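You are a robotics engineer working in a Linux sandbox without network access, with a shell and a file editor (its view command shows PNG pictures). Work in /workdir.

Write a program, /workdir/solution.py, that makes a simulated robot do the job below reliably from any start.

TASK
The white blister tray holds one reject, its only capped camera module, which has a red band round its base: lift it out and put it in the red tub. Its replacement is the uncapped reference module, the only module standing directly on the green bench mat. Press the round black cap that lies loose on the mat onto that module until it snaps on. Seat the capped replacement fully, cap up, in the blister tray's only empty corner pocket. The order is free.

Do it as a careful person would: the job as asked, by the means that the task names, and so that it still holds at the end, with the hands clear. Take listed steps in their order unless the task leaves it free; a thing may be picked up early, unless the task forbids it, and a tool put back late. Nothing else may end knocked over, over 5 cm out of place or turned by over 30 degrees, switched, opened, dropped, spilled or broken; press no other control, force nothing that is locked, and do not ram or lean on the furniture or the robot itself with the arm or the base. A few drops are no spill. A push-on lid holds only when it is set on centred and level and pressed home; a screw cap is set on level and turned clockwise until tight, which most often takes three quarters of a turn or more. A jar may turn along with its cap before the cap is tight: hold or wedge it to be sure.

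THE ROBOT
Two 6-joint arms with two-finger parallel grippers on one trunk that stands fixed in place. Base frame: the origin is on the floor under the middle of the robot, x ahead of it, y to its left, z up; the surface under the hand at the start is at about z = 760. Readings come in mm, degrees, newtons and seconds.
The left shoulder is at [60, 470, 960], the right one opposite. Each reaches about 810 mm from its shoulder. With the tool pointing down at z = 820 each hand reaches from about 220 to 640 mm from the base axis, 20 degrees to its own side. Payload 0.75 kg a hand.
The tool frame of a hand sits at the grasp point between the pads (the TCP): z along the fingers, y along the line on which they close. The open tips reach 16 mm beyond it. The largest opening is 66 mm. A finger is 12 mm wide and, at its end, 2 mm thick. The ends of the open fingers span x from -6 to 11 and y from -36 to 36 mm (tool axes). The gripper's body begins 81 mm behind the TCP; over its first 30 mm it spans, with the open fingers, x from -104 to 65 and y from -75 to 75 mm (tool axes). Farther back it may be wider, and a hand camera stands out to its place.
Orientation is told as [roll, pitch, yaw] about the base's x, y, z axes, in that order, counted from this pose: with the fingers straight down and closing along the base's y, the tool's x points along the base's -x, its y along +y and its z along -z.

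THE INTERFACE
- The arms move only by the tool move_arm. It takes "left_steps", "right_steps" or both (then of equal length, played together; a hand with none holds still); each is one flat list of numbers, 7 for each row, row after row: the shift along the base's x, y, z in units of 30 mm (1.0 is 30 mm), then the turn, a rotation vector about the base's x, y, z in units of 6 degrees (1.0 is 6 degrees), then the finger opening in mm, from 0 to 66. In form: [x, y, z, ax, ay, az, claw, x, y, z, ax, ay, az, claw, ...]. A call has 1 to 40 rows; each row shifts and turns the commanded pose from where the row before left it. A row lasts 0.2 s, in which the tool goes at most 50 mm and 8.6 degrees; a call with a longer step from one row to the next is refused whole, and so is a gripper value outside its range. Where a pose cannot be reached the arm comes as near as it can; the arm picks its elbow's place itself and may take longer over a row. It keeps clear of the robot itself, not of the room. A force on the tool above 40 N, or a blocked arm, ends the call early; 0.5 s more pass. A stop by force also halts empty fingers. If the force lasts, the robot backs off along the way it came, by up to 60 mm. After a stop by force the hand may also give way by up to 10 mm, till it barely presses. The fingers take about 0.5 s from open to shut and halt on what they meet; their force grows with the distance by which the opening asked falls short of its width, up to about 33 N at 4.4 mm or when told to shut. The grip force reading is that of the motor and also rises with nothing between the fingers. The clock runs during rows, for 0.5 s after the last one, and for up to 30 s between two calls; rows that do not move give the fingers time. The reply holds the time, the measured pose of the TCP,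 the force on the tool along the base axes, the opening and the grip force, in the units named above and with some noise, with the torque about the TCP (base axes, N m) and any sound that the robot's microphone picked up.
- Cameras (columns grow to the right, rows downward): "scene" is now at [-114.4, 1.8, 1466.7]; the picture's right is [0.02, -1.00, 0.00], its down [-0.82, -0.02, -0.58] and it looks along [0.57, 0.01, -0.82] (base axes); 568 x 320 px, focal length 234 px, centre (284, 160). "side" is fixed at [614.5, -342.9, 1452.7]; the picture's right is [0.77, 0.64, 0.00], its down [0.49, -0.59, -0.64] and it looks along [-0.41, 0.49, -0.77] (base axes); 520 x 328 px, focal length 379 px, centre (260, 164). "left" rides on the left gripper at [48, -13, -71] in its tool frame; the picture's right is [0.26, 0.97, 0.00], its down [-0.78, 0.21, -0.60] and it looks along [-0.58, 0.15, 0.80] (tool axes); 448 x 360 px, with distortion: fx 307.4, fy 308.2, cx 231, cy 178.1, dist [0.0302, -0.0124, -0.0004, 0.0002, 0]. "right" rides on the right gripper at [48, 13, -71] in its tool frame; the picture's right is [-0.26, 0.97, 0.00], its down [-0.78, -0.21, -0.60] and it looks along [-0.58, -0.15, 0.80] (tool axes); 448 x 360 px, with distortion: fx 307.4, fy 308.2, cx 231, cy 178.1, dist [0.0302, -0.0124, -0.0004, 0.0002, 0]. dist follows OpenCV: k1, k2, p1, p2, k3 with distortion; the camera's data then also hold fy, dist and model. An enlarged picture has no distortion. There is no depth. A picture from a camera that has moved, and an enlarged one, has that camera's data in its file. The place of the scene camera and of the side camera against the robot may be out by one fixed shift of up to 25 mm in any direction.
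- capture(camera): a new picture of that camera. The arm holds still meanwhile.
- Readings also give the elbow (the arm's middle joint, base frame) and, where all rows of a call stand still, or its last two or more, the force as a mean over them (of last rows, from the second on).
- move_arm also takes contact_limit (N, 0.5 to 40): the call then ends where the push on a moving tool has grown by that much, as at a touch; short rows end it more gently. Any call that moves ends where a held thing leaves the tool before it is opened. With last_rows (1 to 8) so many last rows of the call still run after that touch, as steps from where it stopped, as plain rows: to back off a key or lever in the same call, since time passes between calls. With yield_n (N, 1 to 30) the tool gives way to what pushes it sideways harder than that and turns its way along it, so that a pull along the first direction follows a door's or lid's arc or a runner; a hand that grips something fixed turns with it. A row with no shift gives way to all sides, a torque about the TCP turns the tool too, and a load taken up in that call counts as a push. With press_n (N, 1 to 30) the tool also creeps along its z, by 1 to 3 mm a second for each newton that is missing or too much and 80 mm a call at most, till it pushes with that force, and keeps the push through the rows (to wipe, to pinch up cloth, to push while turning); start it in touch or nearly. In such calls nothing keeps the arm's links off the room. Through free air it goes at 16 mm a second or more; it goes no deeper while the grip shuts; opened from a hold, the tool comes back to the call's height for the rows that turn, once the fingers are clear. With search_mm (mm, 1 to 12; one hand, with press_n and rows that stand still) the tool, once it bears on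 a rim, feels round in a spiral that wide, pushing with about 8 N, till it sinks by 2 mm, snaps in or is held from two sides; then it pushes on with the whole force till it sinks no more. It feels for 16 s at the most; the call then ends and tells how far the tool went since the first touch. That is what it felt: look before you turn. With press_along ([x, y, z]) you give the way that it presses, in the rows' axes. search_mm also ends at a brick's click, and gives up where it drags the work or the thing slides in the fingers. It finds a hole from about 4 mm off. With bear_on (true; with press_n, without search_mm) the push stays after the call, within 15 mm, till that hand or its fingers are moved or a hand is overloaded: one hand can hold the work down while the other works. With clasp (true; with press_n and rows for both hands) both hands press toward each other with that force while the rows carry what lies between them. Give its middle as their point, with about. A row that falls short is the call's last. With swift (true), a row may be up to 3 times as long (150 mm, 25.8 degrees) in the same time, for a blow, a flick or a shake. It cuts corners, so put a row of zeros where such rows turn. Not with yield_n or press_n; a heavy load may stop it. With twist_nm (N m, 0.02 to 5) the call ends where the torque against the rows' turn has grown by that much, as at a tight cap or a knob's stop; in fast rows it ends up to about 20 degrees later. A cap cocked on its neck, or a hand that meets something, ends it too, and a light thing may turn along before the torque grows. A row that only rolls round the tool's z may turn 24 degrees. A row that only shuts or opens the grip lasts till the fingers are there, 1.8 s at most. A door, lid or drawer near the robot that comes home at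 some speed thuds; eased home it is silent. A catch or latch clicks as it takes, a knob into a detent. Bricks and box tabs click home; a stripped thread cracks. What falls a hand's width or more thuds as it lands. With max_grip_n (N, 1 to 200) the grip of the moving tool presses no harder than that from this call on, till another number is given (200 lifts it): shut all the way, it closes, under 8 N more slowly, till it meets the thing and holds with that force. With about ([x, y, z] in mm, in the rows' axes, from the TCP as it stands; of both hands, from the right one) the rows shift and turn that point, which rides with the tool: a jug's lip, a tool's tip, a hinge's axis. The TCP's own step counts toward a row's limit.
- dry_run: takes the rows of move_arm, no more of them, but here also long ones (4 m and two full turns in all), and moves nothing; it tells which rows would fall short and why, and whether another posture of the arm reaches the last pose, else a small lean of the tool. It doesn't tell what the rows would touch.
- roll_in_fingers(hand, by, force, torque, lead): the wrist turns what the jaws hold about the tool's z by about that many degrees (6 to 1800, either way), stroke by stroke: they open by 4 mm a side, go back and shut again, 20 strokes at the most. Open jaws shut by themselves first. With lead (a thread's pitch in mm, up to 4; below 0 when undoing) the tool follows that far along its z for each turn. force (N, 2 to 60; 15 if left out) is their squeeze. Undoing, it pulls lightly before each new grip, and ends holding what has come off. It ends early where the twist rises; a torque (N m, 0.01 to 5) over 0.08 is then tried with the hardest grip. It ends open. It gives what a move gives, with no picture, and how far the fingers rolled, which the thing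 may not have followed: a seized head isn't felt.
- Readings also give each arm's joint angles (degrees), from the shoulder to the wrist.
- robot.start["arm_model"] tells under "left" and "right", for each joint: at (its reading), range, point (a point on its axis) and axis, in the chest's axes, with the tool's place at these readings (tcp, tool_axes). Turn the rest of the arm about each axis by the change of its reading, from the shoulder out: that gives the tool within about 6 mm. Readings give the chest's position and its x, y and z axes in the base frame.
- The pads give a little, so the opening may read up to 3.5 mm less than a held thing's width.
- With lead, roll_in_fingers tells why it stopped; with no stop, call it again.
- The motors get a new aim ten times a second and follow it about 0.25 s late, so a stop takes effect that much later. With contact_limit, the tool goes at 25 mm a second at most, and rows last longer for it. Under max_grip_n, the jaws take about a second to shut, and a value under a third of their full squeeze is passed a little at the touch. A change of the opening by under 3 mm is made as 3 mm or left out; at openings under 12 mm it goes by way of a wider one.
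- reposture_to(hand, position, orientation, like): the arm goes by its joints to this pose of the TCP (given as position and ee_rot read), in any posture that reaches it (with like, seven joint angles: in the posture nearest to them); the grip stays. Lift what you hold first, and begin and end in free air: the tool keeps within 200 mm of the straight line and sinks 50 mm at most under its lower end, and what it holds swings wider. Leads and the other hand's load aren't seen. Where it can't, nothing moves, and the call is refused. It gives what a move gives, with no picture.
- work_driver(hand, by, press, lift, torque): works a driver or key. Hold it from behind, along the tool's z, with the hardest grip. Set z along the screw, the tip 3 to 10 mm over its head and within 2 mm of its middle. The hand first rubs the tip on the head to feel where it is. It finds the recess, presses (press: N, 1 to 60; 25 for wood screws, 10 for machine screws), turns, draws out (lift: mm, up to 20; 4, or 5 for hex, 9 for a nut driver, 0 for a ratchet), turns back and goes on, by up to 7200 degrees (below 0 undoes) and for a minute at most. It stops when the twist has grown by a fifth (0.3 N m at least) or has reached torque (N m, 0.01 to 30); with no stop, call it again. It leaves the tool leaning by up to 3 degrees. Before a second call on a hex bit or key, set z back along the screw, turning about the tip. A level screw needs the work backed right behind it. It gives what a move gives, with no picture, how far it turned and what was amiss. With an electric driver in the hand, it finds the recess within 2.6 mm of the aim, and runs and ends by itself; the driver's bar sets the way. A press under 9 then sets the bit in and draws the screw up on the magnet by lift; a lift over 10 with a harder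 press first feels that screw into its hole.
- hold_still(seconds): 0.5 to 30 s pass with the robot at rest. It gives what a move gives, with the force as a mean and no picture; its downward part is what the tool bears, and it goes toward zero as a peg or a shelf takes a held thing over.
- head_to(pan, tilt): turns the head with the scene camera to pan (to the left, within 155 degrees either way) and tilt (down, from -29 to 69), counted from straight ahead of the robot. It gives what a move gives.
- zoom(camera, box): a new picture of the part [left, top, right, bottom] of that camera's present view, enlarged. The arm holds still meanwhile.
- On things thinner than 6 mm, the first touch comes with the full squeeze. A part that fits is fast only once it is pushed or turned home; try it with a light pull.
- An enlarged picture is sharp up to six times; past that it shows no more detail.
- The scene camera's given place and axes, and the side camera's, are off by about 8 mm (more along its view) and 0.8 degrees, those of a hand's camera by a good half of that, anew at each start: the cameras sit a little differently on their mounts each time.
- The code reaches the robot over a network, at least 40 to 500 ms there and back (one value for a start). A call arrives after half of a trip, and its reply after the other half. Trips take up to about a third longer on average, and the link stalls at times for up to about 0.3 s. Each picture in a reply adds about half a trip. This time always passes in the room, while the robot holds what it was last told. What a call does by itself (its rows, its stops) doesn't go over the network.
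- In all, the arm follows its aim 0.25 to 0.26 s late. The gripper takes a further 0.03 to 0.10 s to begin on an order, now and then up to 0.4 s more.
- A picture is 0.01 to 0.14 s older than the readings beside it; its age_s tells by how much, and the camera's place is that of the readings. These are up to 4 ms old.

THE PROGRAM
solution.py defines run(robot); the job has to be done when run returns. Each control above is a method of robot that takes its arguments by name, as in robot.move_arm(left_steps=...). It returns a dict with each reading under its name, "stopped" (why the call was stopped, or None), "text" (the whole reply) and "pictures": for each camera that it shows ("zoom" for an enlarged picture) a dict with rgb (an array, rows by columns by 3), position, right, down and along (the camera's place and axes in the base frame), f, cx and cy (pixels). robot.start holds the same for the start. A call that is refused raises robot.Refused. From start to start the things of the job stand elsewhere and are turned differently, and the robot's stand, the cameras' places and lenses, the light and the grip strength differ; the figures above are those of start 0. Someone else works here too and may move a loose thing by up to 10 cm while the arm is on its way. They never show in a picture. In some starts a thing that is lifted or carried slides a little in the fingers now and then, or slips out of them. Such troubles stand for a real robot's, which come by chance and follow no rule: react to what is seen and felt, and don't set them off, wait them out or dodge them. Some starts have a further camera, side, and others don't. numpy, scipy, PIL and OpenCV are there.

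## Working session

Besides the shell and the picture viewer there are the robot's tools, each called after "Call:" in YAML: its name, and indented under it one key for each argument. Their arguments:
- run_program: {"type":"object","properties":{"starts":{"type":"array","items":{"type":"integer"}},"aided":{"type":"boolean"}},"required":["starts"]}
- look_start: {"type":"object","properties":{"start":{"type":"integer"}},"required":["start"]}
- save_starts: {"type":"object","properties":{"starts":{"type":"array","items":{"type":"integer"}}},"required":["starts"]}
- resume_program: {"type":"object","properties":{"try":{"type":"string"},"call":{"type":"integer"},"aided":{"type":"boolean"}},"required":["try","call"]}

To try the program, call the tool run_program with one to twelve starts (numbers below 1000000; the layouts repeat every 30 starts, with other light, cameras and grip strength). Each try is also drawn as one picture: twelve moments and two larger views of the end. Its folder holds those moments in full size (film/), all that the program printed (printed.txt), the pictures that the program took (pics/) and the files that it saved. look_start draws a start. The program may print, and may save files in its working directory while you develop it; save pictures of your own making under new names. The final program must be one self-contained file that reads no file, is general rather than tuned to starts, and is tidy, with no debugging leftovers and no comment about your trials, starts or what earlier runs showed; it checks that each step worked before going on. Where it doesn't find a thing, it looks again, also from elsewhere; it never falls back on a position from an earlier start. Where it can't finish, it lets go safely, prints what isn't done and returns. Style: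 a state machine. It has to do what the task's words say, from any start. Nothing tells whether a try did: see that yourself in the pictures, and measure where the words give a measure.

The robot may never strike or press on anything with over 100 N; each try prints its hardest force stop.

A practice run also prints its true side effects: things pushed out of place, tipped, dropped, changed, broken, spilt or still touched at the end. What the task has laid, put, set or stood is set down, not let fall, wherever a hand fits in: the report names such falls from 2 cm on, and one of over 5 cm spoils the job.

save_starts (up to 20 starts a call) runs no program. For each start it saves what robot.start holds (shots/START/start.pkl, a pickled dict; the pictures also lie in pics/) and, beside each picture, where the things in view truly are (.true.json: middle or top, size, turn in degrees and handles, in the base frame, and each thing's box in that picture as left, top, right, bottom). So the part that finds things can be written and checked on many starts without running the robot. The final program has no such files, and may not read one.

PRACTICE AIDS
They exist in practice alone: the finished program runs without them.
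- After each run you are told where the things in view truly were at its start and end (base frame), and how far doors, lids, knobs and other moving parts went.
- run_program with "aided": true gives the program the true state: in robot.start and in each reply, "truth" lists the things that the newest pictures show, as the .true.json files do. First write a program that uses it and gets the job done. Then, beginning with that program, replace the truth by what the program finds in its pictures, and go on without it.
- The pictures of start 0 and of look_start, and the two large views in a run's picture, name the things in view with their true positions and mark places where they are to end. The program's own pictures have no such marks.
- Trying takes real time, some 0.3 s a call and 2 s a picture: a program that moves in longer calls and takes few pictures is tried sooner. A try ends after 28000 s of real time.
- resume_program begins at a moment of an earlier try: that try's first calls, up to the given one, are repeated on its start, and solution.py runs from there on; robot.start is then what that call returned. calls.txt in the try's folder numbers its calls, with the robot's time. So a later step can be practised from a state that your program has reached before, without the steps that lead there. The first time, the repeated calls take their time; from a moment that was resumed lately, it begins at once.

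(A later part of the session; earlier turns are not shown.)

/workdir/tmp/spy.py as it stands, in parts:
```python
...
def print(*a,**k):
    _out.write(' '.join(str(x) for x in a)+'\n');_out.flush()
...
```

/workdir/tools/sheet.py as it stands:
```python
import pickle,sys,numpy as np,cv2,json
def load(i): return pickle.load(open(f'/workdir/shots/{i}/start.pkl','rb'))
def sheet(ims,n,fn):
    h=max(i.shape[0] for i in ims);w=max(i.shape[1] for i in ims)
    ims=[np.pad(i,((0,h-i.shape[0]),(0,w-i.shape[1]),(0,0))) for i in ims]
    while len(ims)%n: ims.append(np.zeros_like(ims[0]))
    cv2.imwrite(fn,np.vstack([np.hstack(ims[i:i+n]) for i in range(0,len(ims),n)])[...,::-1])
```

```bash
cd /workdir; cat src/80_plan.py src/90_job.py; cat tmp/spy.py; cat tools/build.py
```

```text
# ---------------------------------------------------------------------------
# Choosing the hand and its stance
# ---------------------------------------------------------------------------

TILTS = range(12, 41, 4)                        # for fitting parts together
YAW_OFFSETS = (0, -15, 15, -30, 30, -45, 45, -60, 60)
LEANS = range(-34, 39, 8)                       # for moving and turning parts
WIDE_OFFSETS = (0, -30, 30, -60, 60, -90, 90)
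EASY_COST = 4.0

FINGER_POINTS = np.concatenate([np.linspace(corners[k], corners[k + 4], 12)
                                for corners in finger_solids(APPROACH_OPENING) for k in range(4)])
SIGHT_POINTS = np.linspace(TIP + (14, 0, 6), (48, 0, -71), 12)
BODY_POINTS = np.array([(x, y, -81) for x in (-104, -62, -20, 22, 65) for y in range(-75, 76, 30)]
                       + [(62, y, -58) for y in (-30, 0, 30)])


@dataclass
class Route:
    cost: float = np.inf
    hand: Hand = None
    start: Stance = None
    end: Stance = None


def cheapest(routes):
    return min(routes, key=lambda route: route.cost, default=Route())


def strain(hand, stance):
    """How awkward a stance is for the arm: near full stretch, or with the wrist nearly straight or at its stop."""
    bearing = hand.bearing(stance.place)
    base = hand.kin.home[0] + hand.kin.axes[0, 2] * (bearing - hand.bearing(hand.kin.tcp))
    cost = 0.0
    for height in (20, 90):
        pose = Pose(stance.place + UP * height - stance.axes @ TIP, stance.axes)
        q = hand.kin.inverse(pose, (base, 35, 100, 0, 45, stance.yaw - bearing))
        if q is None or (q < hand.kin.low + 8).any() or (q > hand.kin.high - 8).any():
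            return np.inf
        cost += (max(0.0, 62 - q[2]) / 12) ** 2 + (max(0.0, 18 - q[4]) / 8) ** 2
    return cost


def crowding(stance, obstacles, survey):
    """How near the hand comes to the obstacles, and how low its body hangs over other things on the bench."""
    points = (np.concatenate([BODY_POINTS, FINGER_POINTS, SIGHT_POINTS]) - TIP) @ stance.axes.T + stance.place + UP * 4
    body = points[:len(BODY_POINTS)]
    cost = (np.max(BENCH_Z + 105 - body[survey.over_clutter(body), 2], initial=0.0) / 14) ** 2
    for box, size, height in obstacles:
        local = box.to_local(points)
        gap = np.c_[np.abs(local[:, :2]) - size / 2, local[:, 2] - height].max(1).min()
        cost += (max(0.0, 10 - gap) / 8) ** 2 + 8 * (gap < 0.5)
    return cost


def best_stance(hand, places, tilt, survey):
    """Cost and stance for working at the first of the places with that tilt."""
    obstacles, best = survey.obstacles(*places), (np.inf, None)
    for offset in YAW_OFFSETS:
        stance = Stance(places[0], hand.bearing(places[0]) + offset, tilt)
        cost = (offset / 30) ** 2 + crowding(stance, obstacles, survey)
        if cost < best[0]:
            best = min(best, (cost + strain(hand, stance), stance), key=lambda choice: choice[0])
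    return best


def upright_route(hands, start, end, survey):
    """The easiest way for one hand to carry a part upright and to fit it at the end."""
    routes = []
    for hand, tilt in itertools.product(hands, TILTS):
        if max(hand.reach(start), hand.reach(end)) < 740:
            (first_cost, first), (last_cost, last) = (best_stance(hand, places, tilt, survey) for places in ([start], [end, start]))
            routes.append(Route(first_cost + last_cost + ((tilt - 20) / 12) ** 2, hand, first, last))
    return cheapest(routes)


def free_route(hand, start, up, ends, survey, righting):
    """The easiest way to take a part whose axis is `up` and to leave it at one of the ends.
    `righting` is the cost of each degree by which it then still leans."""
    def rated(places, offsets):
        obstacles = survey.obstacles(*places)
        for offset, tilt in itertools.product(offsets, LEANS):
            stance = Stance(places[0], hand.bearing(places[0]) + offset, tilt)
            cost = (offset / 70) ** 2 + ((tilt - 16) / 40) ** 2 + crowding(stance, obstacles, survey) + strain(hand, stance)
            yield cost, offset, stance

    offsets = WIDE_OFFSETS
    if math.hypot(up[0], up[1]) > 0.26:
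        heading = math.degrees(math.atan2(up[1], up[0])) - hand.bearing(start)
        offsets = [offset for offset in (wrapped(heading), wrapped(heading + 180)) if abs(offset) < 125]
    lasts = [last for end in ends for last in rated([end, start], WIDE_OFFSETS)]
    routes = []
    for first_cost, first_offset, first in rated([start], offsets):
        lean = math.degrees(math.atan2(up @ yawed(first.yaw)[:, 0], up[2])) + first.tilt
        routes += [Route(first_cost + last_cost + righting * abs(wrapped(lean - last.tilt)), hand, first, last)
                   for last_cost, last_offset, last in lasts if abs(last_offset - first_offset) <= 95]
    return cheapest(routes)


def handy_spots(hands, start, survey):
    """A few free spots that the hands reach with ease, not far from the start."""
    def effort(spot):
        return max(abs(hand.reach(spot) - 470) for hand in hands) + 0.15 * flat_distance(spot, start)

    return sorted(survey.free_spots(), key=effort)[:12:4]


def route_aside(hand, start, up, survey):
    """The way to stand a part on open ground, as nearly upright as the hand can turn it."""
    return free_route(hand, start, up, handy_spots([hand], start, survey), survey, 0.25)


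def nearest(hands, place):
    return min(hands, key=lambda hand: hand.reach(place))


def plan_route(hands, start, end, survey):
    """The route to the end, or to a free spot from where it is reached more easily. Tells which of the two it is."""
    best = direct = upright_route(hands, start, end, survey)
    total, giver, taker = direct.cost, nearest(hands, start), nearest(hands, end)
    for spot in handy_spots([giver, taker], start, survey) if direct.cost > EASY_COST else ():
        first = free_route(giver, start, UP, [spot], survey, 0.25)
        cost = first.cost + upright_route(hands, spot, end, survey).cost + 3
        if cost < total:
            best, total = first, cost
    return best, best is direct


# ---------------------------------------------------------------------------
# The job
# ---------------------------------------------------------------------------

class State(enum.Enum):
    SURVEY = enum.auto()
    PICK_UP = enum.auto()
    PRESS_CAP = enum.auto()
    SEAT = enum.auto()
    DISCARD = enum.auto()
    SET_ASIDE = enum.auto()
    RECOVER = enum.auto()
    LET_GO = enum.auto()
    FINISH = enum.auto()
    DONE = enum.auto()


AFTER_SETBACK = {State.SURVEY: State.SURVEY, State.RECOVER: State.LET_GO, State.LET_GO: State.SURVEY}
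MOST_SURVEYS = 28
CRAMPED_COST = 18.0


class Job:
    """Caps the replacement, seats it and discards the reject. Every carry starts from a new survey,
    which also shows whether the one before has worked."""

    def __init__(self, robot):
        self.robot = robot
        self.hands = [Hand(robot, side) for side in ("left", "right")]
        self.survey = self.first_survey = None
        self.surveys = self.blind_surveys = 0
        self.goal_pocket = self.reject_pocket = self.module = None
        self.shape = self.thing = self.route = self.delivery = None
        self.lost_at, self.searched = None, []
        self.snapped = self.seated = self.discarded = False

    @property
    def hand(self):
        return self.route.hand

    def run(self):
        steps = {State.SURVEY: self.look_over, State.PICK_UP: self.pick_up, State.PRESS_CAP: self.press_cap,
                 State.SEAT: self.seat, State.DISCARD: self.discard, State.SET_ASIDE: self.set_aside,
                 State.RECOVER: self.recover, State.LET_GO: self.let_go, State.FINISH: self.finish}
        state = State.SURVEY
        while state is not State.DONE:
            print(f"== {state.name} t={max(h.reply['time'] for h in self.hands):.0f}"); self.robot.tag = state.name  #dbg
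            try:
                state = steps[state]()
            except (Setback, self.robot.Refused) as trouble:
                print(f"{state.name}: {trouble}")
                self.blind_surveys += state is State.SURVEY
                state = AFTER_SETBACK.get(state, State.RECOVER)

    # Looking over the bench and choosing the next carry

    def look_over(self):
        self.surveys += 1
        if self.surveys > MOST_SURVEYS:
            return State.FINISH
        for hand in self.hands:
            hand.park()
        aim = HEAD_AIMS[self.blind_surveys % len(HEAD_AIMS)]
        self.survey = survey = Survey(self.robot, aim, [CAPPED] if self.snapped else [CAP, MODULE], self.first_survey)
        if self.first_survey is None:
            self.read_tray()
        if not self.snapped:
            return self.plan_capping()
        self.discarded = self.seated and any(survey.in_tub(thing.foot) for thing in survey.things)
        if self.discarded or not self.seated:
            self.seated = survey.shows_seated(self.goal_pocket)
        if not self.seated:
            return self.carry(CAPPED, self.whereabouts(CAPPED, survey.things), survey.pocket_floor(self.goal_pocket), State.SEAT)
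        return State.FINISH if self.discarded else self.plan_discarding()

    def read_tray(self):
        pockets = self.survey.pockets
        corners = [corner for corner in itertools.product((0, ROWS - 1), (0, COLUMNS - 1)) if pockets.is_empty(corner)]
        filled = sorted((pocket for pocket in np.ndindex(ROWS, COLUMNS) if not pockets.is_empty(pocket)), key=pockets.cap_grey)
        print("  greys", [round(float(pockets.cap_grey(p)), 2) for p in filled[-3:]])  #dbg
        capped = next((pocket for pocket in filled[:-4:-1] if self.survey.shows_seated(pocket)), None)
        if len(corners) != 1 or capped is None:
            raise OutOfSight("the tray does not show one empty corner and a capped module")
        self.first_survey, self.goal_pocket, self.reject_pocket = self.survey, corners[0], capped

    def whereabouts(self, shape, things):
        """The likeliest place of a part that a hand has not yet searched in vain."""
        unclear = [thing for thing in things if thing.shape is None]
        guesses = [self.survey.tub.origin] if self.survey.tub else []
        if self.lost_at is not None:
            unclear.sort(key=lambda thing: flat_distance(thing.foot, self.lost_at))
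            guesses.insert(0, self.lost_at)
        for thing in [thing for thing in things if thing.shape is shape] + unclear + [Thing(place, seen=False) for place in guesses]:
            if all(flat_distance(thing.foot, place) > 15 for place in self.searched):
                return thing
        self.searched = []
        raise OutOfSight(f"the {shape.name} is not in sight")

    def plan_capping(self):
        things = self.survey.things
        module = next((thing for thing in things if thing.shape is MODULE), None)
        if module is None and self.lost_at is not None and self.module:
            module = self.module    # the cap may lie on it or in front of it
        elif module is None:
            return self.clear_away(self.whereabouts(MODULE, things))
        elif self.lost_at is None and upright_route(self.hands, module.foot, module.foot, self.survey).cost > CRAMPED_COST:
            return self.clear_away(module)
        self.module = module
        return self.carry(CAP, self.whereabouts(CAP, things), module.foot, State.PRESS_CAP)

    def plan_discarding(self):
        survey = self.survey
        if survey.tub is None:
            raise OutOfSight("the tub is not in sight")
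        things = [thing for thing in survey.things if flat_distance(thing.foot, survey.pocket_floor(self.goal_pocket)) > 22]
        if not survey.pockets.is_empty(self.reject_pocket):
            things.insert(0, Thing(survey.pocket_floor(self.reject_pocket), CAPPED))
        return self.carry(CAPPED, self.whereabouts(CAPPED, things), survey.tub.origin, State.DISCARD)

    def clear_away(self, module):
        self.shape, self.thing = MODULE, module
        self.follow(route_aside(nearest(self.hands, module.foot), module.foot, UP, self.survey), State.SET_ASIDE)
        return State.PICK_UP

    def carry(self, shape, thing, end, delivery):
        self.shape, self.thing = shape, thing
        route, direct = plan_route(self.hands, thing.foot, end, self.survey)
        self.follow(route, delivery if direct else State.SET_ASIDE)
        return State.PICK_UP

    def follow(self, route, delivery):
        if route.cost == np.inf:
            self.searched.append(self.thing.foot)
            raise Setback(f"no hand can carry the {self.shape.name} from {np.round(self.thing.foot)}")
        self.route, self.delivery = route, delivery
        print("route", route.hand.side, round(route.cost, 1), delivery.name, [(round(route.hand.reach(s.place)), round(s.yaw - route.hand.bearing(s.place)), s.tilt) for s in (route.start, route.end)])  #dbg

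    # Carrying

    def pick_up(self):
        hand, shape, thing, survey = self.hand, self.shape, self.thing, self.survey
        hand.opening = 66.0
        self.searched.append(thing.foot)
        pose = hand.seek_part(shape, thing, self.route.start.axes, survey)
        self.searched = []
        place, support = at_height(shape.underside(pose) - hand.shift, BENCH_Z), shape.underside(pose)[2]
        if survey.at_tray(place):
            support = max(support, BENCH_Z + hand.shift[2] + TRAY_HEIGHT)
        if not stands(pose) and self.delivery is State.DISCARD:
            self.follow(free_route(hand, place, pose.up, [survey.tub.origin], survey, 0.0), State.DISCARD)
        elif not stands(pose):
            self.follow(route_aside(hand, place, pose.up, survey), State.SET_ASIDE)
        elif flat_distance(place, thing.foot) > 25:
            self.follow(*self.replanned(place))
        hand.take(shape, pose, self.route.start, support)
        self.lost_at = None
        if self.delivery in (State.PRESS_CAP, State.SEAT) and hand.bears_module() != self.snapped:
            self.snapped = not self.snapped
            raise Setback("the cap is fast on the module" if self.snapped else "the cap has come off the module")
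        return self.delivery

    def replanned(self, place):
        """Route and delivery for an upright part that the hand has found elsewhere than it was thought to be."""
        route = upright_route([self.hand], place, self.route.end.place, self.survey)
        if route.cost < 2 * EASY_COST:
            return route, self.delivery
        return route_aside(self.hand, place, UP, self.survey), State.SET_ASIDE

    def press_cap(self):
        hand = self.hand
        axes, up = hand.turned_to(self.route.end)
        module, level = hand.seek_part(MODULE, self.module, axes, self.survey, up), swing(UP, up)
        frame = yawed(hand.bearing(module.origin))  #dbg

        def measure():
            nonlocal module
            apart = np.linalg.norm(hand.held.origin - module.origin)
            view = hand.look((hand.held.origin + module.origin) / 2 + UP * 5, 22 + 0.28 * apart)
            cap = hand.see_load(view)
            seen = track(hand.past_hand(view), module_edges, Pose(module.origin, level), 0.5)
            if seen is None:
                raise OutOfSight("the module is no longer where it was")
            module = seen
            print("  press", frame.T @ level @ module.to_local(cap.origin), frame.T @ (cap.up - module.up), track.share, self.robot.rel())  #dbg
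            return cap, module.carry(Pose(UP * MODULE_HEIGHT))

        def go_home(cap, top):
            hand.sink(-top.up * (top.to_local(cap.origin)[2] + 5.5))
            return is_within(*measure(), 3.0)

        if not hand.insert(measure, go_home):
            raise Setback("the cap does not go over the module")
        self.snapped = hand.push(-module.up, (3, 6, 9, 12, 15))
        if not self.snapped:
            print("PRESS_CAP: the cap was not heard to snap on")
            self.lost_at = self.module.foot
        hand.let_go()
        return State.SURVEY

    def seat(self):
        hand, surveyed, place = self.hand, self.survey.tray, self.route.end.place
        axes, _ = hand.turned_to(self.route.end)
        tray = hand.seek(place, axes, lambda view, _: hand.spot_tray(view, surveyed, place), "tray")
        frame = yawed(hand.bearing(place))  #dbg

        def measure():
            nonlocal tray
            module = hand.see_load()
            seen = track_tray(hand.past_hand(hand.look()), tray)
            if seen is None:
                raise OutOfSight("the tray is no longer where it was")
            tray = seen
            print("  seat", frame.T @ tray.axes @ tray.carry(Pose(pocket_centre(*self.goal_pocket))).to_local(module.origin), frame.T @ (module.up - tray.up), track.share, self.robot.rel("fourth end pocket", "reference module"))  #dbg
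            return module, tray.carry(Pose(pocket_centre(*self.goal_pocket)))

        def go_home(_, pocket):
            hand.lower_until_borne(pocket.up, POCKET_DEPTH + 2)
            return is_within(*measure(), POCKET_DEPTH - 2.5)

        if not hand.insert(measure, go_home):
            raise Setback("the replacement does not go into the pocket")
        hand.push(-tray.up, (3,))
        hand.let_go()
        return State.SURVEY

    def discard(self):
        axes, _ = self.hand.turned_to(self.route.end)
        self.hand.set_down(self.hand.seek_tub(self.survey.tub, axes).origin, axes)
        return State.SURVEY

    def set_aside(self):
        axes, _ = self.hand.turned_to(self.route.end)
        self.hand.set_down(self.route.end.place + self.hand.shift, axes)
        return State.SURVEY

    # After a setback, and at the end

    def recover(self):
        """Stands what is still held on a free spot of the mat."""
        hand = self.hand
        if hand.load:
            hand.set_opening(0)
        if hand.load and hand.width > 15:
            here, stance = hand.tool.origin - hand.shift, hand.load.stance
            ends = [Stance(spot, hand.bearing(spot) + stance.yaw - hand.bearing(stance.place), stance.tilt)
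                    for spot in sorted(self.survey.free_spots(), key=lambda spot: flat_distance(spot, here))[:30]]
            self.route.end = min(ends, key=lambda end: strain(hand, end) + flat_distance(end.place, here) / 50, default=stance)
            hand.rise(max(0.0, CARRY_HEIGHT + hand.load.ground - hand.load.shape.underside(hand.held)[2]))
            return self.set_aside()
        return State.LET_GO

    def let_go(self):
        """Lowers what may still be held, opens the fingers and lifts them clear."""
        hand = self.hand
        if hand.load:
            self.lost_at = at_height(hand.tool.origin - hand.shift, BENCH_Z)
        if hand.load and hand.width > 15:
            with contextlib.suppress(Setback, self.robot.Refused):
                hand.lower_until_borne(UP, CARRY_HEIGHT + 20)
        if hand.load or hand.tool.origin[2] < BENCH_Z + 100:
            hand.let_go()
        return State.SURVEY

    def finish(self):
        for hand in self.hands:
            with contextlib.suppress(Setback, self.robot.Refused):
                hand.park()
        steps = {"the cap is not snapped onto the replacement": self.snapped,
                 "the replacement is not seated in the corner pocket": self.seated,
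                 "the reject is not in the tub": self.discarded}
        left = [step for step, done in steps.items() if not done]
        print("Not done: " + "; ".join(left) if left else "The job is done.")
        return State.DONE


def run(robot):
    Job(robot).run()
import pickle,traceback,time
np.set_printoptions(precision=2,suppress=True,linewidth=200,sign=' ',floatmode='fixed')
_out=open('log.txt','w')
def print(*a,**k):
    _out.write(' '.join(str(x) for x in a)+'\n');_out.flush()
class Spy:
    def __init__(s,robot): s.r=robot;s.start=robot.start;s.T={};s.log=[];s.tag='';s.n=0;s.note(robot.start);s.Refused=robot.Refused
    def note(s,rep):
        tr=rep.get('truth') or []
        if isinstance(tr,dict): tr=tr['things']
        s.truth=tr
        for t in tr:
            n=t['name'];c=t.get('centre',t.get('top'))
            if n=='round cap' and (c[0]>590 or any(u['name'].startswith('red-') and np.linalg.norm(np.subtract(u['centre'],c))<9 for u in tr)): continue
            if n!='camera module': s.T[n]=np.array(c);s.T[n+' tilt']=t.get('tilt')
    def rel(s,a='reference module',b='round cap'):
        if a in s.T and b in s.T: return f"T{(s.T[b]-s.T[a]).astype(int)} {s.T[a+' tilt']} {s.T[b+' tilt']}"
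        return ''
    def __getattr__(s,name):
        def f(**k):
            s.n+=1
            rep=getattr(s.r,name)(**k);s.note(rep)
            for c,p in rep.get('pictures',{}).items(): s.log.append(dict(tag=f"{s.tag} {k.get('camera')}",pic=p,truth=s.truth,n=s.n))
            for l in rep['text'].split('\n'):
                if l.startswith('heard'): print('   !!',s.n,l)
            if rep.get('stopped'): print('   !! stopped',s.n,rep['stopped'])
            return rep
        return f
    def save(s): pickle.dump((None,s.T,s.log),open('data.pkl','wb'))
def run(robot):
    robot=Spy(robot)
    try: Job(robot).run()
    except Exception: print(traceback.format_exc())
    finally: print('calls',robot.n,'pics',len(robot.log),'cpu',round(time.process_time()));robot.save()
import sys,glob,re
final=sys.argv[1:]==['final']
parts=sorted(glob.glob('/workdir/src/*.py'))+([] if final else sys.argv[1:])
s=''.join(open(f).read() if i==0 else '\n\n'+open(f).read().lstrip('\n') for i,f in enumerate(parts))
if final: s=''.join(l for l in s.splitlines(True) if not l.rstrip().endswith('#dbg'))
open('/workdir/solution.py','w').write(s)
compile(s,'solution.py','exec')
```

```bash
cd /workdir; ls runs | tail -8; cat tools/brief.py; python3 tools/brief.py 023 'press|adv|snk|push|==|route' | sed -n '1,400p' | awk '/PRESS_CAP/{f=1} /== SURVEY/{f=0} f' | cut -c1-170 | head -120
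```

```text
022_start17
022_start18
022_start3
022_start5
022_start7
023_start0
023_start12
023_start13
import sys,re,glob
# brief.py runprefix [regex]
rx=sys.argv[2] if len(sys.argv)>2 else r'^[A-Z_]+:|!!|^route|^calls|Error|File'
for d in sorted(glob.glob('/workdir/runs/'+sys.argv[1]+'*'),key=lambda d:int(d.split('start')[-1])):
    print('--',d.split('/')[-1])
    for l in open(d+'/log.txt'):
        if re.search(rx,l): print(re.sub(r'\[ +','[',re.sub(r'  +',' ',l.rstrip()))[:150])
route left 2.2 PRESS_CAP [(545, 0, 28), (572, -15, 28)]
== PICK_UP t=6
 adv left [4.43 3.14 -9.65] [0.53 0.15 0.75] 522
 adv left [3.67 2.04 -11.33] [-0.76 0.09 -0.67] 527
 adv left [5.01 1.53 -9.77] [-0.30 -0.24 -0.03] 531
== PRESS_CAP t=37
 press [-20.38 -8.43 47.25] [0.00 0.02 0.00] (3, 0.89) T[-18 11 44] 0 2
 press [-19.46 -7.00 57.65] [0.01 -0.01 0.00] (3, 0.92) T[-16 11 55] 0 1
 press [-13.34 -7.88 51.58] [-0.00 0.00 0.00] (3, 0.89) T[-12 6 49] 0 1
 adv left [3.80 3.28 -11.53] [-0.69 -0.37 -1.27] 545
 press [-9.82 -4.53 39.61] [-0.00 0.01 0.00] (3, 0.89) T[-8 5 36] 0 1
 adv left [4.30 1.66 -8.58] [0.25 1.14 0.38] 548
 press [-5.20 -1.92 31.76] [-0.00 0.01 0.00] (3, 0.89) T[-3 3 28] 0 1
 adv left [2.59 0.31 -7.26] [0.05 -0.33 -0.24] 551
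 press [-2.77 -1.40 24.66] [-0.00 0.01 0.00] (3, 0.84) T[-2 2 20] 0 1
 adv left [3.37 1.03 -7.31] [-0.72 -0.05 0.01] 555
 press [0.16 -0.51 17.71] [-0.00 0.01 0.00] (3, 0.79) T[1 0 13] 0 1
 snk left [0.12 0.13 -3.20] [1.19 0.25 0.90] 554
 press [0.16 -0.45 15.18] [-0.00 0.00 0.00] (3, 0.78) T[1 0 11] 0 2
 push 3 [399.90 32.80 793.00] [2.40 -2.70 7.50] False
 push 6 [399.50 33.10 792.50] [3.20 -3.80 13.40] False
 push 9 [398.90 34.40 791.60] [3.60 -3.50 15.60] True
route left 0.4 PRESS_CAP [(550, -15, 24), (626, 0, 24)]
== PICK_UP t=5
 adv left [3.71 0.61 -10.34] [-0.18 -0.29 -1.06] 519
 adv left [4.60 2.23 -9.39] [0.99 -0.69 0.09] 523
 adv left [3.80 2.82 -10.31] [-1.01 -0.23 0.41] 528
== PRESS_CAP t=29
 press [-27.68 -7.86 47.00] [0.01 0.11 -0.00] (3, 0.82) T[-25 14 43] 0 6
 press [-17.87 -7.90 59.33] [0.01 0.01 0.00] (3, 0.85) T[-18 7 56] 0 0
 press [-13.93 -6.02 49.24] [-0.00 -0.01 -0.00] (3, 0.86) T[-14 5 46] 0 1
 adv left [4.84 1.67 -9.18] [-0.81 -0.19 -0.82] 595
 press [-10.00 -4.75 39.86] [0.00 -0.01 -0.00] (3, 0.9) T[-10 4 36] 0 1
 adv left [4.95 2.17 -8.81] [-0.27 -0.36 0.91] 599
 press [-5.34 -3.12 32.29] [0.00 -0.01 -0.00] (3, 0.89) T[-6 1 28] 0 1
 adv left [3.19 1.85 -7.76] [-0.42 -1.09 -0.04] 602
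 press [-2.74 -2.34 24.64] [0.00 -0.01 -0.00] (3, 0.88) T[-3 0 20] 0 1
 adv left [4.03 3.11 -7.29] [0.68 0.94 0.39] 605
 press [0.84 0.90 17.26] [-0.07 -0.06 -0.01] (3, 0.86) T[2 0 12] 0 6
 snk left [0.05 0.04 -2.73] [0.36 -0.89 0.43] 606
 press [0.18 0.12 15.34] [-0.07 -0.06 -0.01] (3, 0.86) T[0 0 10] 0 6
 push 3 [492.80 46.30 793.50] [5.00 -4.00 8.30] False
 push 6 [491.60 47.30 791.40] [7.30 -7.70 12.20] False
 push 9 [489.70 49.40 787.80] [10.40 -11.40 17.20] True
route left 0.1 PRESS_CAP [(381, 0, 16), (452, 0, 16)]
== PICK_UP t=6
 adv left [4.67 2.06 -8.88] [-0.43 -0.01 -0.12] 395
 adv left [5.01 1.93 -10.02] [0.71 0.10 -0.08] 399
 adv left [4.18 2.05 -10.26] [-1.33 0.92 0.76] 404
== PRESS_CAP t=28
 press [-6.50 -11.06 41.65] [0.01 0.09 -0.00] (3, 0.91) T[-12 -5 38] 0 5
 press [-19.26 -10.68 57.95] [0.00 -0.00 -0.00] (3, 0.92) T[-24 2 55] 0 0
 press [-14.48 -4.62 48.58] [0.01 0.00 -0.00] (3, 0.9) T[-16 5 45] 0 0
 adv left [6.03 0.23 -8.55] [1.12 0.02 -0.25] 465
 press [-7.69 -4.20 39.82] [0.01 0.00 -0.00] (3, 0.9) T[-10 1 36] 0 1
 adv left [3.28 1.57 -8.81] [0.40 -0.93 0.21] 470
 press [-4.26 -3.66 31.24] [0.01 0.00 -0.00] (3, 0.89) T[-6 0 27] 0 1
 adv left [2.78 2.31 -6.73] [-0.83 -0.49 0.13] 473
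 press [-2.27 -1.78 24.89] [0.01 0.00 -0.00] (3, 0.84) T[-3 0 21] 0 1
 adv left [4.34 2.03 -7.60] [0.59 0.22 0.90] 476
 press [3.75 0.72 11.58] [-0.17 -0.02 -0.01] (16, 0.53) T[-1 0 12] 8 10
 press [5.19 -0.69 42.53] [-0.17 -0.01 -0.01] (3, 0.89) T[2 -1 39] 0 10
 press [-15.60 -9.40 59.50] [-0.00 0.00 0.00] (3, 0.89) T[-20 1 56] 0 1
 press [-14.16 -5.49 50.28] [0.00 -0.00 -0.00] (3, 0.87) T[-17 3 47] 0 0
 adv left [5.74 1.05 -10.25] [-0.32 -0.42 -0.45] 468
 press [-9.25 -4.88 39.54] [0.01 -0.00 -0.00] (3, 0.87) T[-12 1 36] 0 0
 adv left [4.87 2.22 -8.51] [0.21 0.96 0.11] 473
 press [-4.40 -1.99 31.35] [0.01 -0.00 -0.00] (3, 0.86) T[-6 1 27] 0 0
 adv left [2.92 0.63 -6.84] [-0.18 0.03 0.44] 476
 press [-1.78 -1.22 24.83] [0.01 -0.00 -0.00] (3, 0.85) T[-3 0 21] 0 0
 adv left [3.10 1.12 -7.54] [0.38 0.07 0.64] 479
 press [1.88 0.10 14.85] [-0.16 -0.02 -0.01] (16, 0.6) T[-1 1 13] 6 9
 press [2.51 -1.08 42.44] [-0.16 -0.02 -0.01] (3, 0.84) T[0 -1 39] 0 10
== RECOVER t=62
 adv left [8.49 1.42 -12.21] [-0.04 0.14 -0.79] 491
 snk left [0.00 0.00 -3.50] [-0.69 -0.42 -0.90] 491
 snk left [0.00 0.00 -3.50] [0.42 -0.05 1.40] 490
 snk left [0.00 0.00 -3.50] [1.54 -0.18 1.60] 491
 snk left [0.00 0.00 -3.50] [2.83 -0.19 1.60] 492
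 snk left [0.00 0.00 -3.50] [0.59 0.21 2.80] 495
route left 0.0 PRESS_CAP [(475, 0, 20), (453, 0, 20)]
== PICK_UP t=85
 adv left [5.99 2.51 -8.13] [0.54 -0.73 1.03] 486
 adv left [4.18 2.72 -11.18] [-0.76 -0.12 -0.32] 491
 adv left [5.52 1.76 -9.75] [0.45 0.04 -0.15] 495
== PRESS_CAP t=107
 press [-8.28 -9.35 41.20] [0.02 0.04 -0.00] (3, 0.9) T[-12 -3 37] 0 2
 press [-14.26 -10.06 62.08] [-0.01 -0.00 0.00] (3, 0.89) T[-19 0 59] 0 1
 press [-15.23 -5.03 47.86] [0.01 0.00 -0.00] (3, 0.93) T[-17 4 44] 0 0
 adv left [6.81 0.51 -7.81] [-0.54 0.27 -0.59] 467
 press [-9.52 -4.62 39.61] [0.01 0.00 -0.00] (3, 0.91) T[-11 1 36] 0 0
 adv left [5.13 1.85 -8.57] [-0.02 -1.09 -0.63] 472
 press [-4.80 -3.66 30.51] [0.01 0.00 -0.00] (3, 0.9) T[-6 0 26] 0 0
 adv left [3.31 2.17 -6.00] [-0.97 0.57 -0.10] 475
 press [-2.52 -0.89 24.60] [0.01 0.00 -0.00] (3, 0.84) T[-3 1 20] 0 0
 adv left [4.81 0.46 -7.33] [1.43 0.12 2.03] 479
 press [4.48 -0.98 42.85] [-0.08 -0.01 -0.00] (3, 0.9) T[3 -1 39] 0 5
 press [-13.93 -8.51 62.11] [-0.01 0.01 0.00] (3, 0.88) T[-18 1 59] 0 1
 press [-14.77 -5.33 47.89] [0.01 -0.00 -0.00] (3, 0.9) T[-17 4 44] 0 0
 adv left [6.35 0.74 -7.85] [-0.71 0.12 -0.65] 469
 press [-9.80 -4.96 39.90] [0.01 -0.00 -0.00] (3, 0.9) T[-12 1 36] 0 0
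 adv left [5.42 2.15 -8.87] [-0.34 -0.36 -0.23] 473
 press [-4.47 -3.06 30.88] [0.01 -0.00 -0.00] (3, 0.9) T[-6 0 27] 0 0
 adv left [2.99 1.54 -6.37] [1.25 -0.49 0.27] 476
 press [-0.73 -1.88 24.85] [0.01 -0.00 -0.00] (3, 0.86) T[-2 -1 21] 0 0
 adv left [1.03 1.99 -7.55] [1.06 -0.21 0.85] 478
 press [0.79 -0.09 18.29] [0.01 0.00 -0.00] (3, 0.87) T[0 0 14] 0 0
 snk left [-0.06 0.11 -3.79] [-1.47 -0.06 -0.71] 479
 press [0.98 -0.51 13.41] [0.02 -0.01 -0.00] (3, 0.86) T[0 0 9] 0 1
 push 3 [474.90 232.90 791.00] [3.80 -1.20 7.50] False
 push 6 [475.00 232.80 790.50] [7.70 -3.50 13.80] False
 push 9 [474.70 232.70 789.60] [11.40 -6.40 17.80] True
```

```bash
cd /workdir; cat tools/entries.py; cat tools/pics.py; cat tools/dev.py; ls tools tmp | head -120; python3 - <<'E'
import json
d=json.load(open('/workdir/shots/0/pics/000_scene.true.json')) if False else None
import glob
f=glob.glob('/workdir/shots/0/*/*.true.json')+glob.glob('/workdir/shots/0/*.true.json')
print(f)
d=json.load(open(f[0]))
for t in (d if isinstance(d,list) else d['things']):
    if t['name']!='camera module': print(t)
E
```

```text
import sys,re,glob,numpy as np
np.set_printoptions(precision=1,suppress=True,floatmode='fixed',sign=' ')
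V=lambda s:np.array(s.split(),float)
for pre in sys.argv[1:]:
  for d in sorted(glob.glob('/workdir/runs/'+pre+'*'),key=lambda d:int(d.split('start')[-1])):
    L=open(d+'/log.txt').read().split('\n')
    for i,l in enumerate(L[:-3]):
        if l.startswith('  press') and L[i+1].startswith('    adv') and L[i+2].startswith('  press'):
            a=V(re.findall(r'\[(.*?)\]',l)[0])
            if a[2]>27.5: continue
            s,e=map(V,re.findall(r'\[(.*?)\]',L[i+1]));b=V(re.findall(r'\[(.*?)\]',L[i+2])[0])
            if a[2]+s[2]>19.5: continue
            print(d.split('/')[-1][2:].replace('start',''),L[i+1].split()[1][0],L[i+1].split()[-1],a,'e',e,'->',b,L[i+2].split(']')[-1])
import sys,pickle,re;sys.path.insert(0,'/workdir/tools')
from sheet import *
# usage: pics.py out ncols run:regex[:slice] ...
ims=[]
for spec in sys.argv[3:]:
    run,rx,*sl=spec.split('@')
    m,T,data=pickle.load(open('runs/'+run+'/data.pkl','rb'))
    sel=[(i,d) for i,d in enumerate(data) if re.search(rx,d['tag']+(' wide' if d['pic'].get('dist') is not None else ' zoom'))]
    if sl: sel=eval('sel['+sl[0]+']')
    for i,d in sel:
        im=d['pic']['rgb'].copy();cv2.putText(im,f"{run[4:]} {i} n{d.get('n')} {d['tag']}",(3,12),0,.42,(255,255,0),1);ims.append(im)
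sheet(ims,int(sys.argv[2]),sys.argv[1]);print(len(ims))
import sys,pickle,json,glob,os
for f in sorted(glob.glob('/workdir/src/*.py')): exec(compile(open(f).read(),f,'exec'))
np.set_printoptions(precision=2,suppress=True,linewidth=200)
sys.path.insert(0,'/workdir/tools')
from sheet import sheet
def draw(view,pose,edges,sc=2,im=None,col=(255,255,0),gain=1):
    if im is None: im=cv2.resize(np.clip(255*(view.rgb/255.)**(1/gain),0,255).astype(np.uint8),None,fx=sc,fy=sc,interpolation=cv2.INTER_CUBIC)
    if edges is None: return im
    for u,v in view.project(pose.to_world(edges.points)):
        if abs(u)<3000 and abs(v)<3000: cv2.circle(im,(int(round(((u+.5)*sc-.5)*8)),int(round(((v+.5)*sc-.5)*8))),6,col,-1,cv2.LINE_AA,3)
    return im
def label(im,t): cv2.putText(im,t,(3,14),0,.5,(0,255,255),1);return im
def filepic(fn):
    p=json.load(open(fn[:-4]+'.json'));p['rgb']=cv2.imread(fn)[...,::-1].copy();return p
def rectify(view,pose,x0,x1,y0,y1,res,z=0):
    X,Y=np.meshgrid(np.arange(x0,x1,res),np.arange(y0,y1,res),indexing='ij')
    return sample(view.rgb,view.project(pose.to_world(np.stack([X,Y,np.full_like(X,z)],-1))))
tmp:
a.png
an.py
an2.py
arm_old.py
b.png
c.png
capP.pkl
collect.py
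expA.py
expB.py
expC.py
expD.py
expE.py
expF.py
expG.py
expH.py
expI.py
expJ.py
expK.py
expM.py
g1.py
g2.py
g3.py
g4.py
g5.py
h1.py
h2.py
h3.py
h4.py
h5.py
h6.py
h7.py
h8.py
h9.py
hold
i1.py
i2.py
i3.py
i4.py
i5.py
i6.py
j1.py
j2.py
k1.py
k2.py
k3.py
k4.py
k5.py
k6.py
k7.py
k8.py
lay.py
lib.py
m1.py
modP.pkl
n1.py
n2.py
n3.py
n4.py
n5.py
n6.py
odd.pkl
spy.py
src_ctx4
tray.pkl
watch.py

tools:
advstats.py
base.py
brief.py
build.py
dev.py
dsheet.py
ed.py
entries.py
grips.py
kin.py
mont.py
pics.py
sheet.py
['/workdir/shots/0/pics/000_side.true.json', '/workdir/shots/0/pics/000_scene.true.json', '/workdir/shots/0/pics/000_right.true.json', '/workdir/shots/0/pics/000_left.true.json']
{'name': 'red-banded reject module', 'centre': [432.0, -153.0, 771.0], 'size': [25.0, 25.0, 20.0], 'yaw': -90.0, 'tilt': 0, 'foot_top_z': [761.0, 781.0], 'box': [243, 286, 258, 296]}
{'name': 'reject tub', 'centre': [326.0, 44.0, 777.0], 'size': [90.0, 110.0, 35.0], 'yaw': -179.0, 'tilt': 0, 'foot_top_z': [760.0, 795.0], 'box': [242, 158, 305, 217]}
{'name': 'reference module', 'centre': [406.0, 35.0, 770.0], 'size': [25.0, 25.0, 20.0], 'yaw': -52.0, 'tilt': 0, 'foot_top_z': [760.0, 780.0], 'box': [294, 206, 307, 219]}
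{'name': 'fourth end pocket', 'top': [432.0, -86.0, 761.0], 'size': [28.0, 28.0], 'yaw': 90.0}
{'name': 'round cap', 'centre': [432.0, -153.0, 778.0], 'size': [24.0, 24.0, 11.0], 'yaw': -90.0, 'tilt': 0, 'foot_top_z': [773.0, 784.0], 'box': [243, 279, 257, 294]}
{'name': 'round cap', 'centre': [470.0, 130.0, 766.0], 'size': [24.0, 24.0, 11.0], 'yaw': -90.0, 'tilt': 0, 'foot_top_z': [760.0, 771.0], 'box': [345, 195, 357, 207]}
```

```bash
cd /workdir; python3 tools/pics.py tmp/a.png 4 '023_start13@PRESS_CAP.*zoom@0:12' ; python3 tools/pics.py tmp/b.png 4 '023_start0@PRESS_CAP.*zoom@0:4' '023_start12@PRESS_CAP.*zoom@0:4' '022_start3@PRESS_CAP.*zoom@0:2' '022_start5@PRESS_CAP.*zoom@0:2'
```

```text
12
8
```

View /workdir/tmp/a.png

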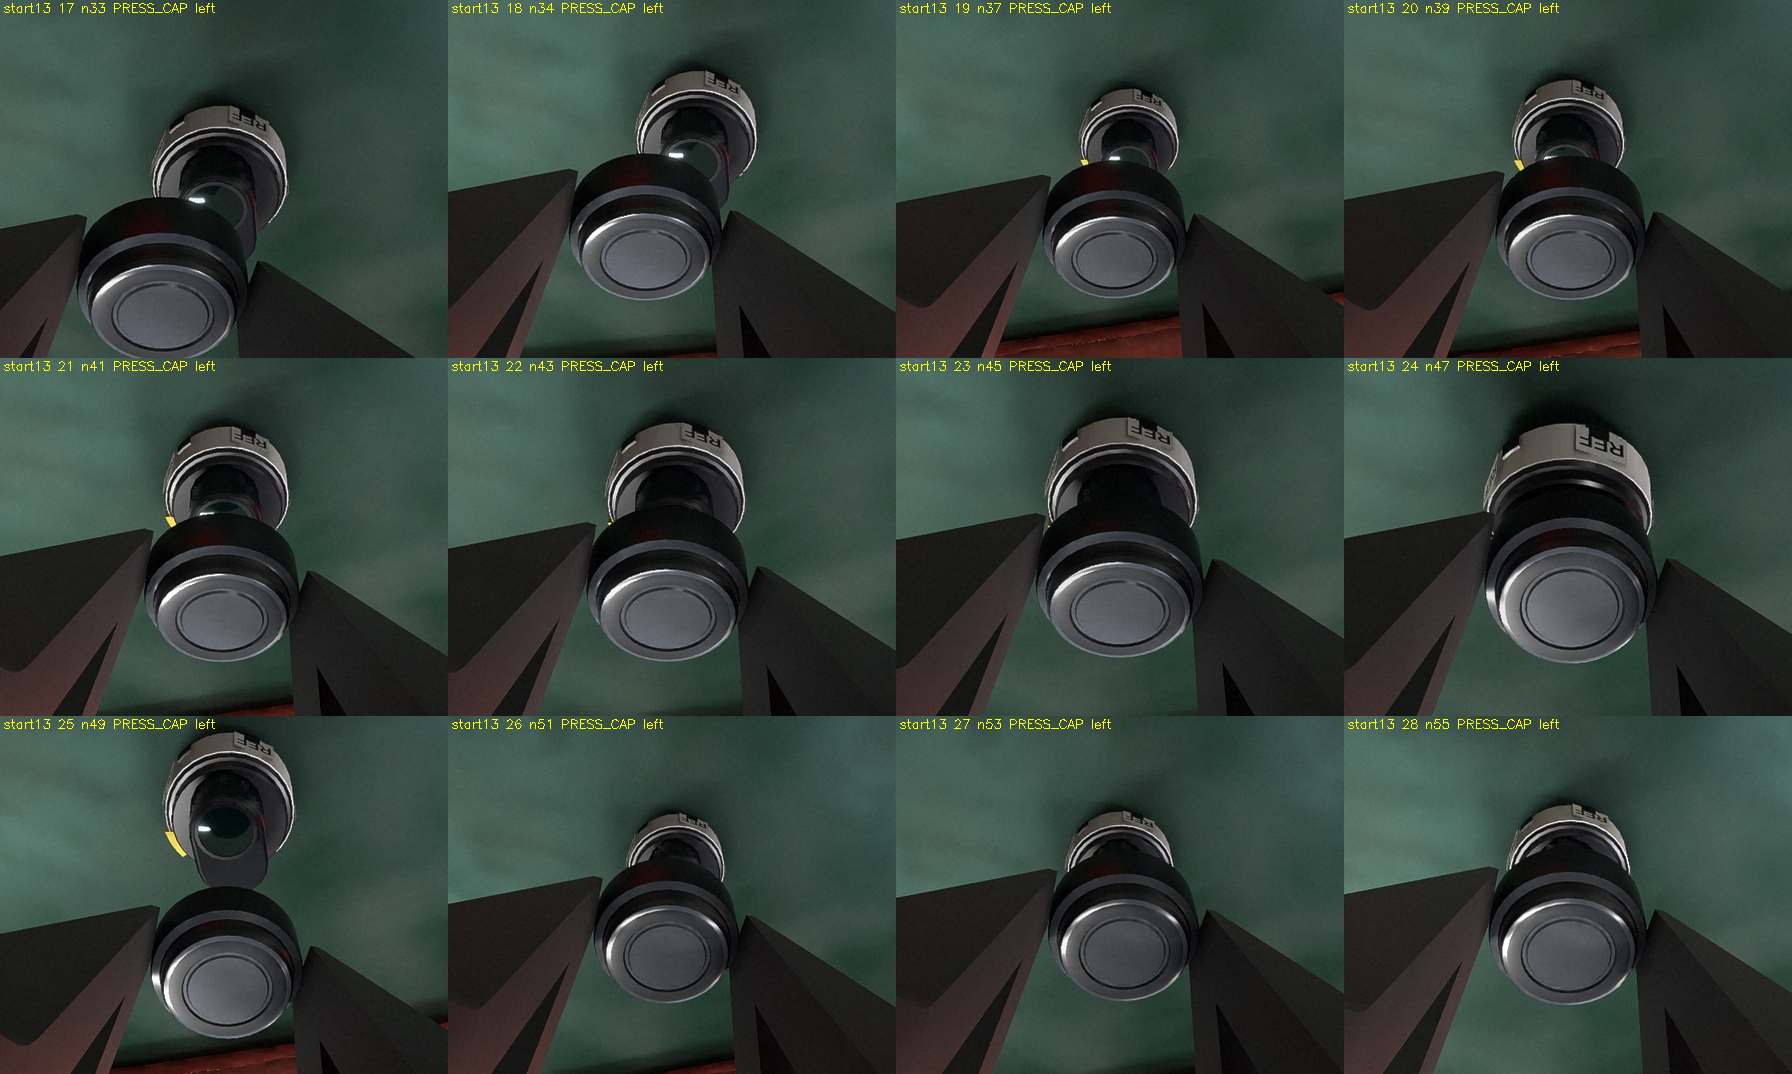

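View /workdir/tmp/b.png

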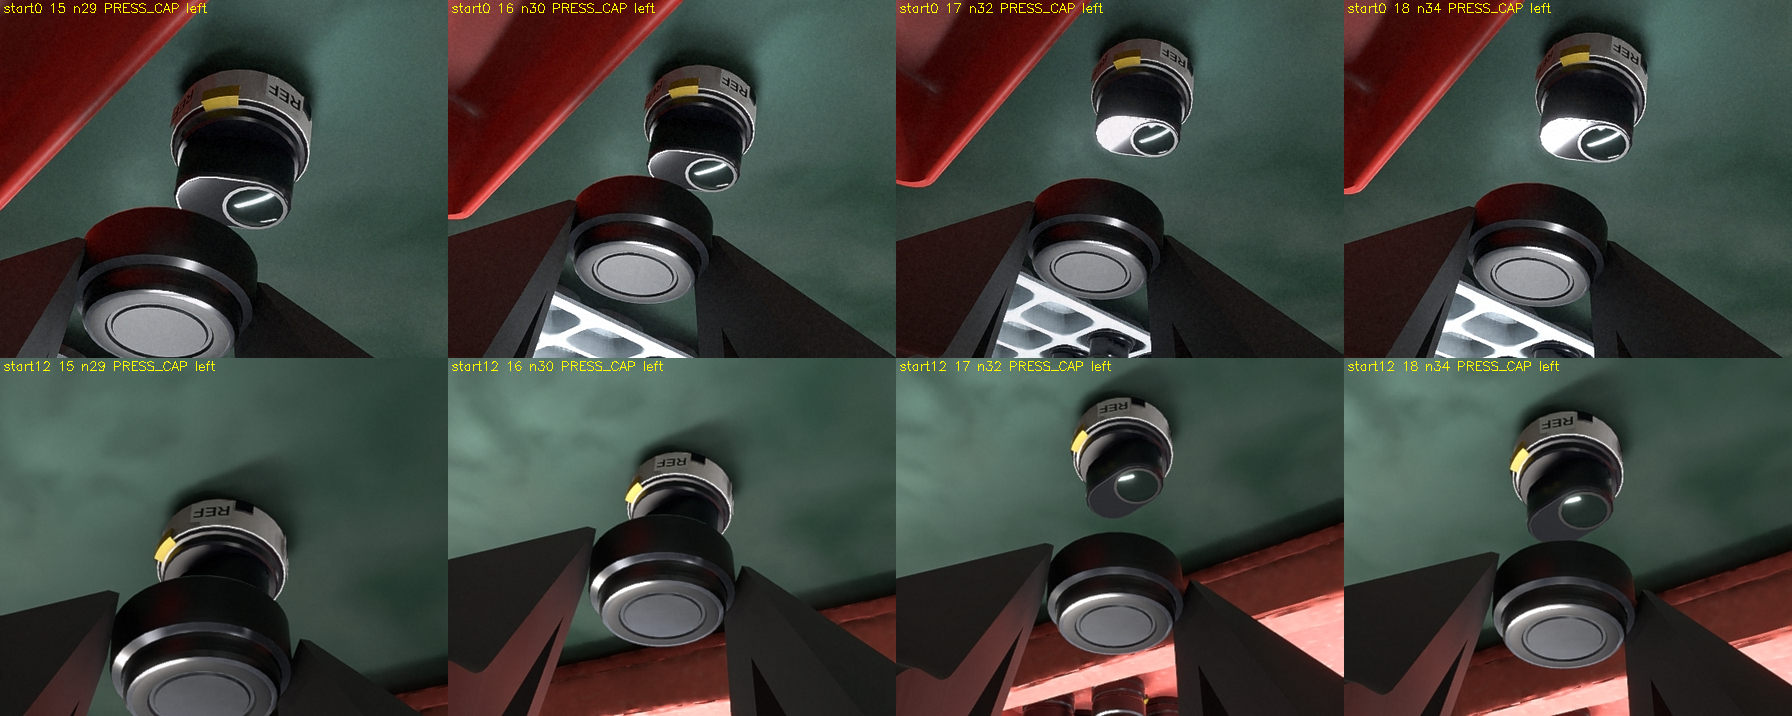

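```bash
cd /workdir; ls runs | cut -c1-3 | uniq -c | tr '\n' ' '; echo; python3 tools/entries.py 020 021 022 023 | cut -c1-130
```

```text
      1 002       1 003       2 004       3 005       1 006       1 007       1 008       1 009       2 010       2 011       1 012       2 013       3 014      12 015       2 016       6 017       6 018      10 019       6 020       5 021       8 022       3 023 
0_6 l 513 [-2.0 -0.4 23.9] e [ 0.3 -0.1 -0.6] -> [  1.7   0.5  16.6]  0 0
0_11 l 387 [-1.9 -0.4 24.1] e [ 0.4 -0.3  0.2] -> [  1.0   0.5  17.6]  0 1
0_12 l 603 [-2.0 -2.6 24.7] e [ 0.4 -1.5  2.9] -> [ 0.9 -0.8 20.3]  0 0
0_12 l 604 [-3.0 -1.1 24.4] e [ 2.2 -0.3  2.6] -> [ 3.4 -0.2 20.4]  0 0
0_12 l 604 [-2.1 -1.8 24.0] e [-0.1  0.4  1.0] -> [  0.9   1.1  19.0]  0 0
0_12 l 604 [-1.0 -1.9 24.6] e [-0.4  0.2  2.8] -> [-0.6  1.0 20.1]  2 1
0_12 l 605 [-2.5 -2.3 24.5] e [ 1.1 -0.7  3.2] -> [ 0.9 -0.3 20.5]  1 1
0_12 l 607 [-2.6 -1.9 25.0] e [-0.4 -1.9  2.7] -> [ 2.7 -0.3 14.3]  7 1
0_12 l 608 [-2.4 -1.6 25.3] e [ 0.2 -0.1  0.4] -> [  0.8   0.2  18.1]  0 1
0_13 l 476 [-2.3 -0.8 23.8] e [ 1.5  0.6  2.5] -> [  3.7   0.2  19.7]  0 1
0_13 l 479 [-2.4 -1.4 24.4] e [ 0.7 -0.6  0.9] -> [ 1.5 -0.0 18.3]  0 1
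0_16 l 602 [-3.1 -1.7 24.9] e [-0.0  0.9  0.1] -> [ 0.5 -0.6 17.5]  0 0
2_1 l 538 [-2.9 -1.7 24.6] e [ 1.1 -1.1  2.8] -> [ 2.4 -0.5 20.3]  0 1
2_1 l 538 [-2.1 -0.7 24.6] e [ 0.6  0.7  0.5] -> [  0.9   1.1  17.9]  0 2
2_5 l 617 [-1.7 -1.5 24.6] e [ 0.3 -0.1  0.1] -> [ 1.6 -0.4 17.5]  0 0
2_10 l 523 [-0.8  0.2 24.3] e [-0.8 -0.5  0.2] -> [  0.9   1.1  17.4]  0 0
2_14 l 474 [-1.2 -2.2 24.5] e [-0.4  0.5 -1.1] -> [  0.9   0.2  16.6]  0 0
2_17 l 636 [-1.6 -1.2 25.1] e [ 0.0 -0.1 -1.0] -> [  0.7   0.3  16.8]  0 0
3_0 l 555 [-2.8 -1.4 24.7] e [-0.7 -0.1  0.0] -> [ 0.2 -0.5 17.7]  0 1
3_12 l 605 [-2.7 -2.3 24.6] e [ 0.7  0.9  0.4] -> [  0.8   0.9  17.3]  0 6
3_13 l 476 [-2.3 -1.8 24.9] e [ 0.6  0.2  0.9] -> [  3.8   0.7  11.6]  8 10
3_13 l 479 [-1.8 -1.2 24.8] e [ 0.4  0.1  0.6] -> [  1.9   0.1  14.8]  6 9
3_13 l 479 [-2.5 -0.9 24.6] e [ 1.4  0.1  2.0] -> [ 4.5 -1.0 42.9]  0 5
3_13 l 478 [-0.7 -1.9 24.9] e [ 1.1 -0.2  0.8] -> [ 0.8 -0.1 18.3]  0 0
```

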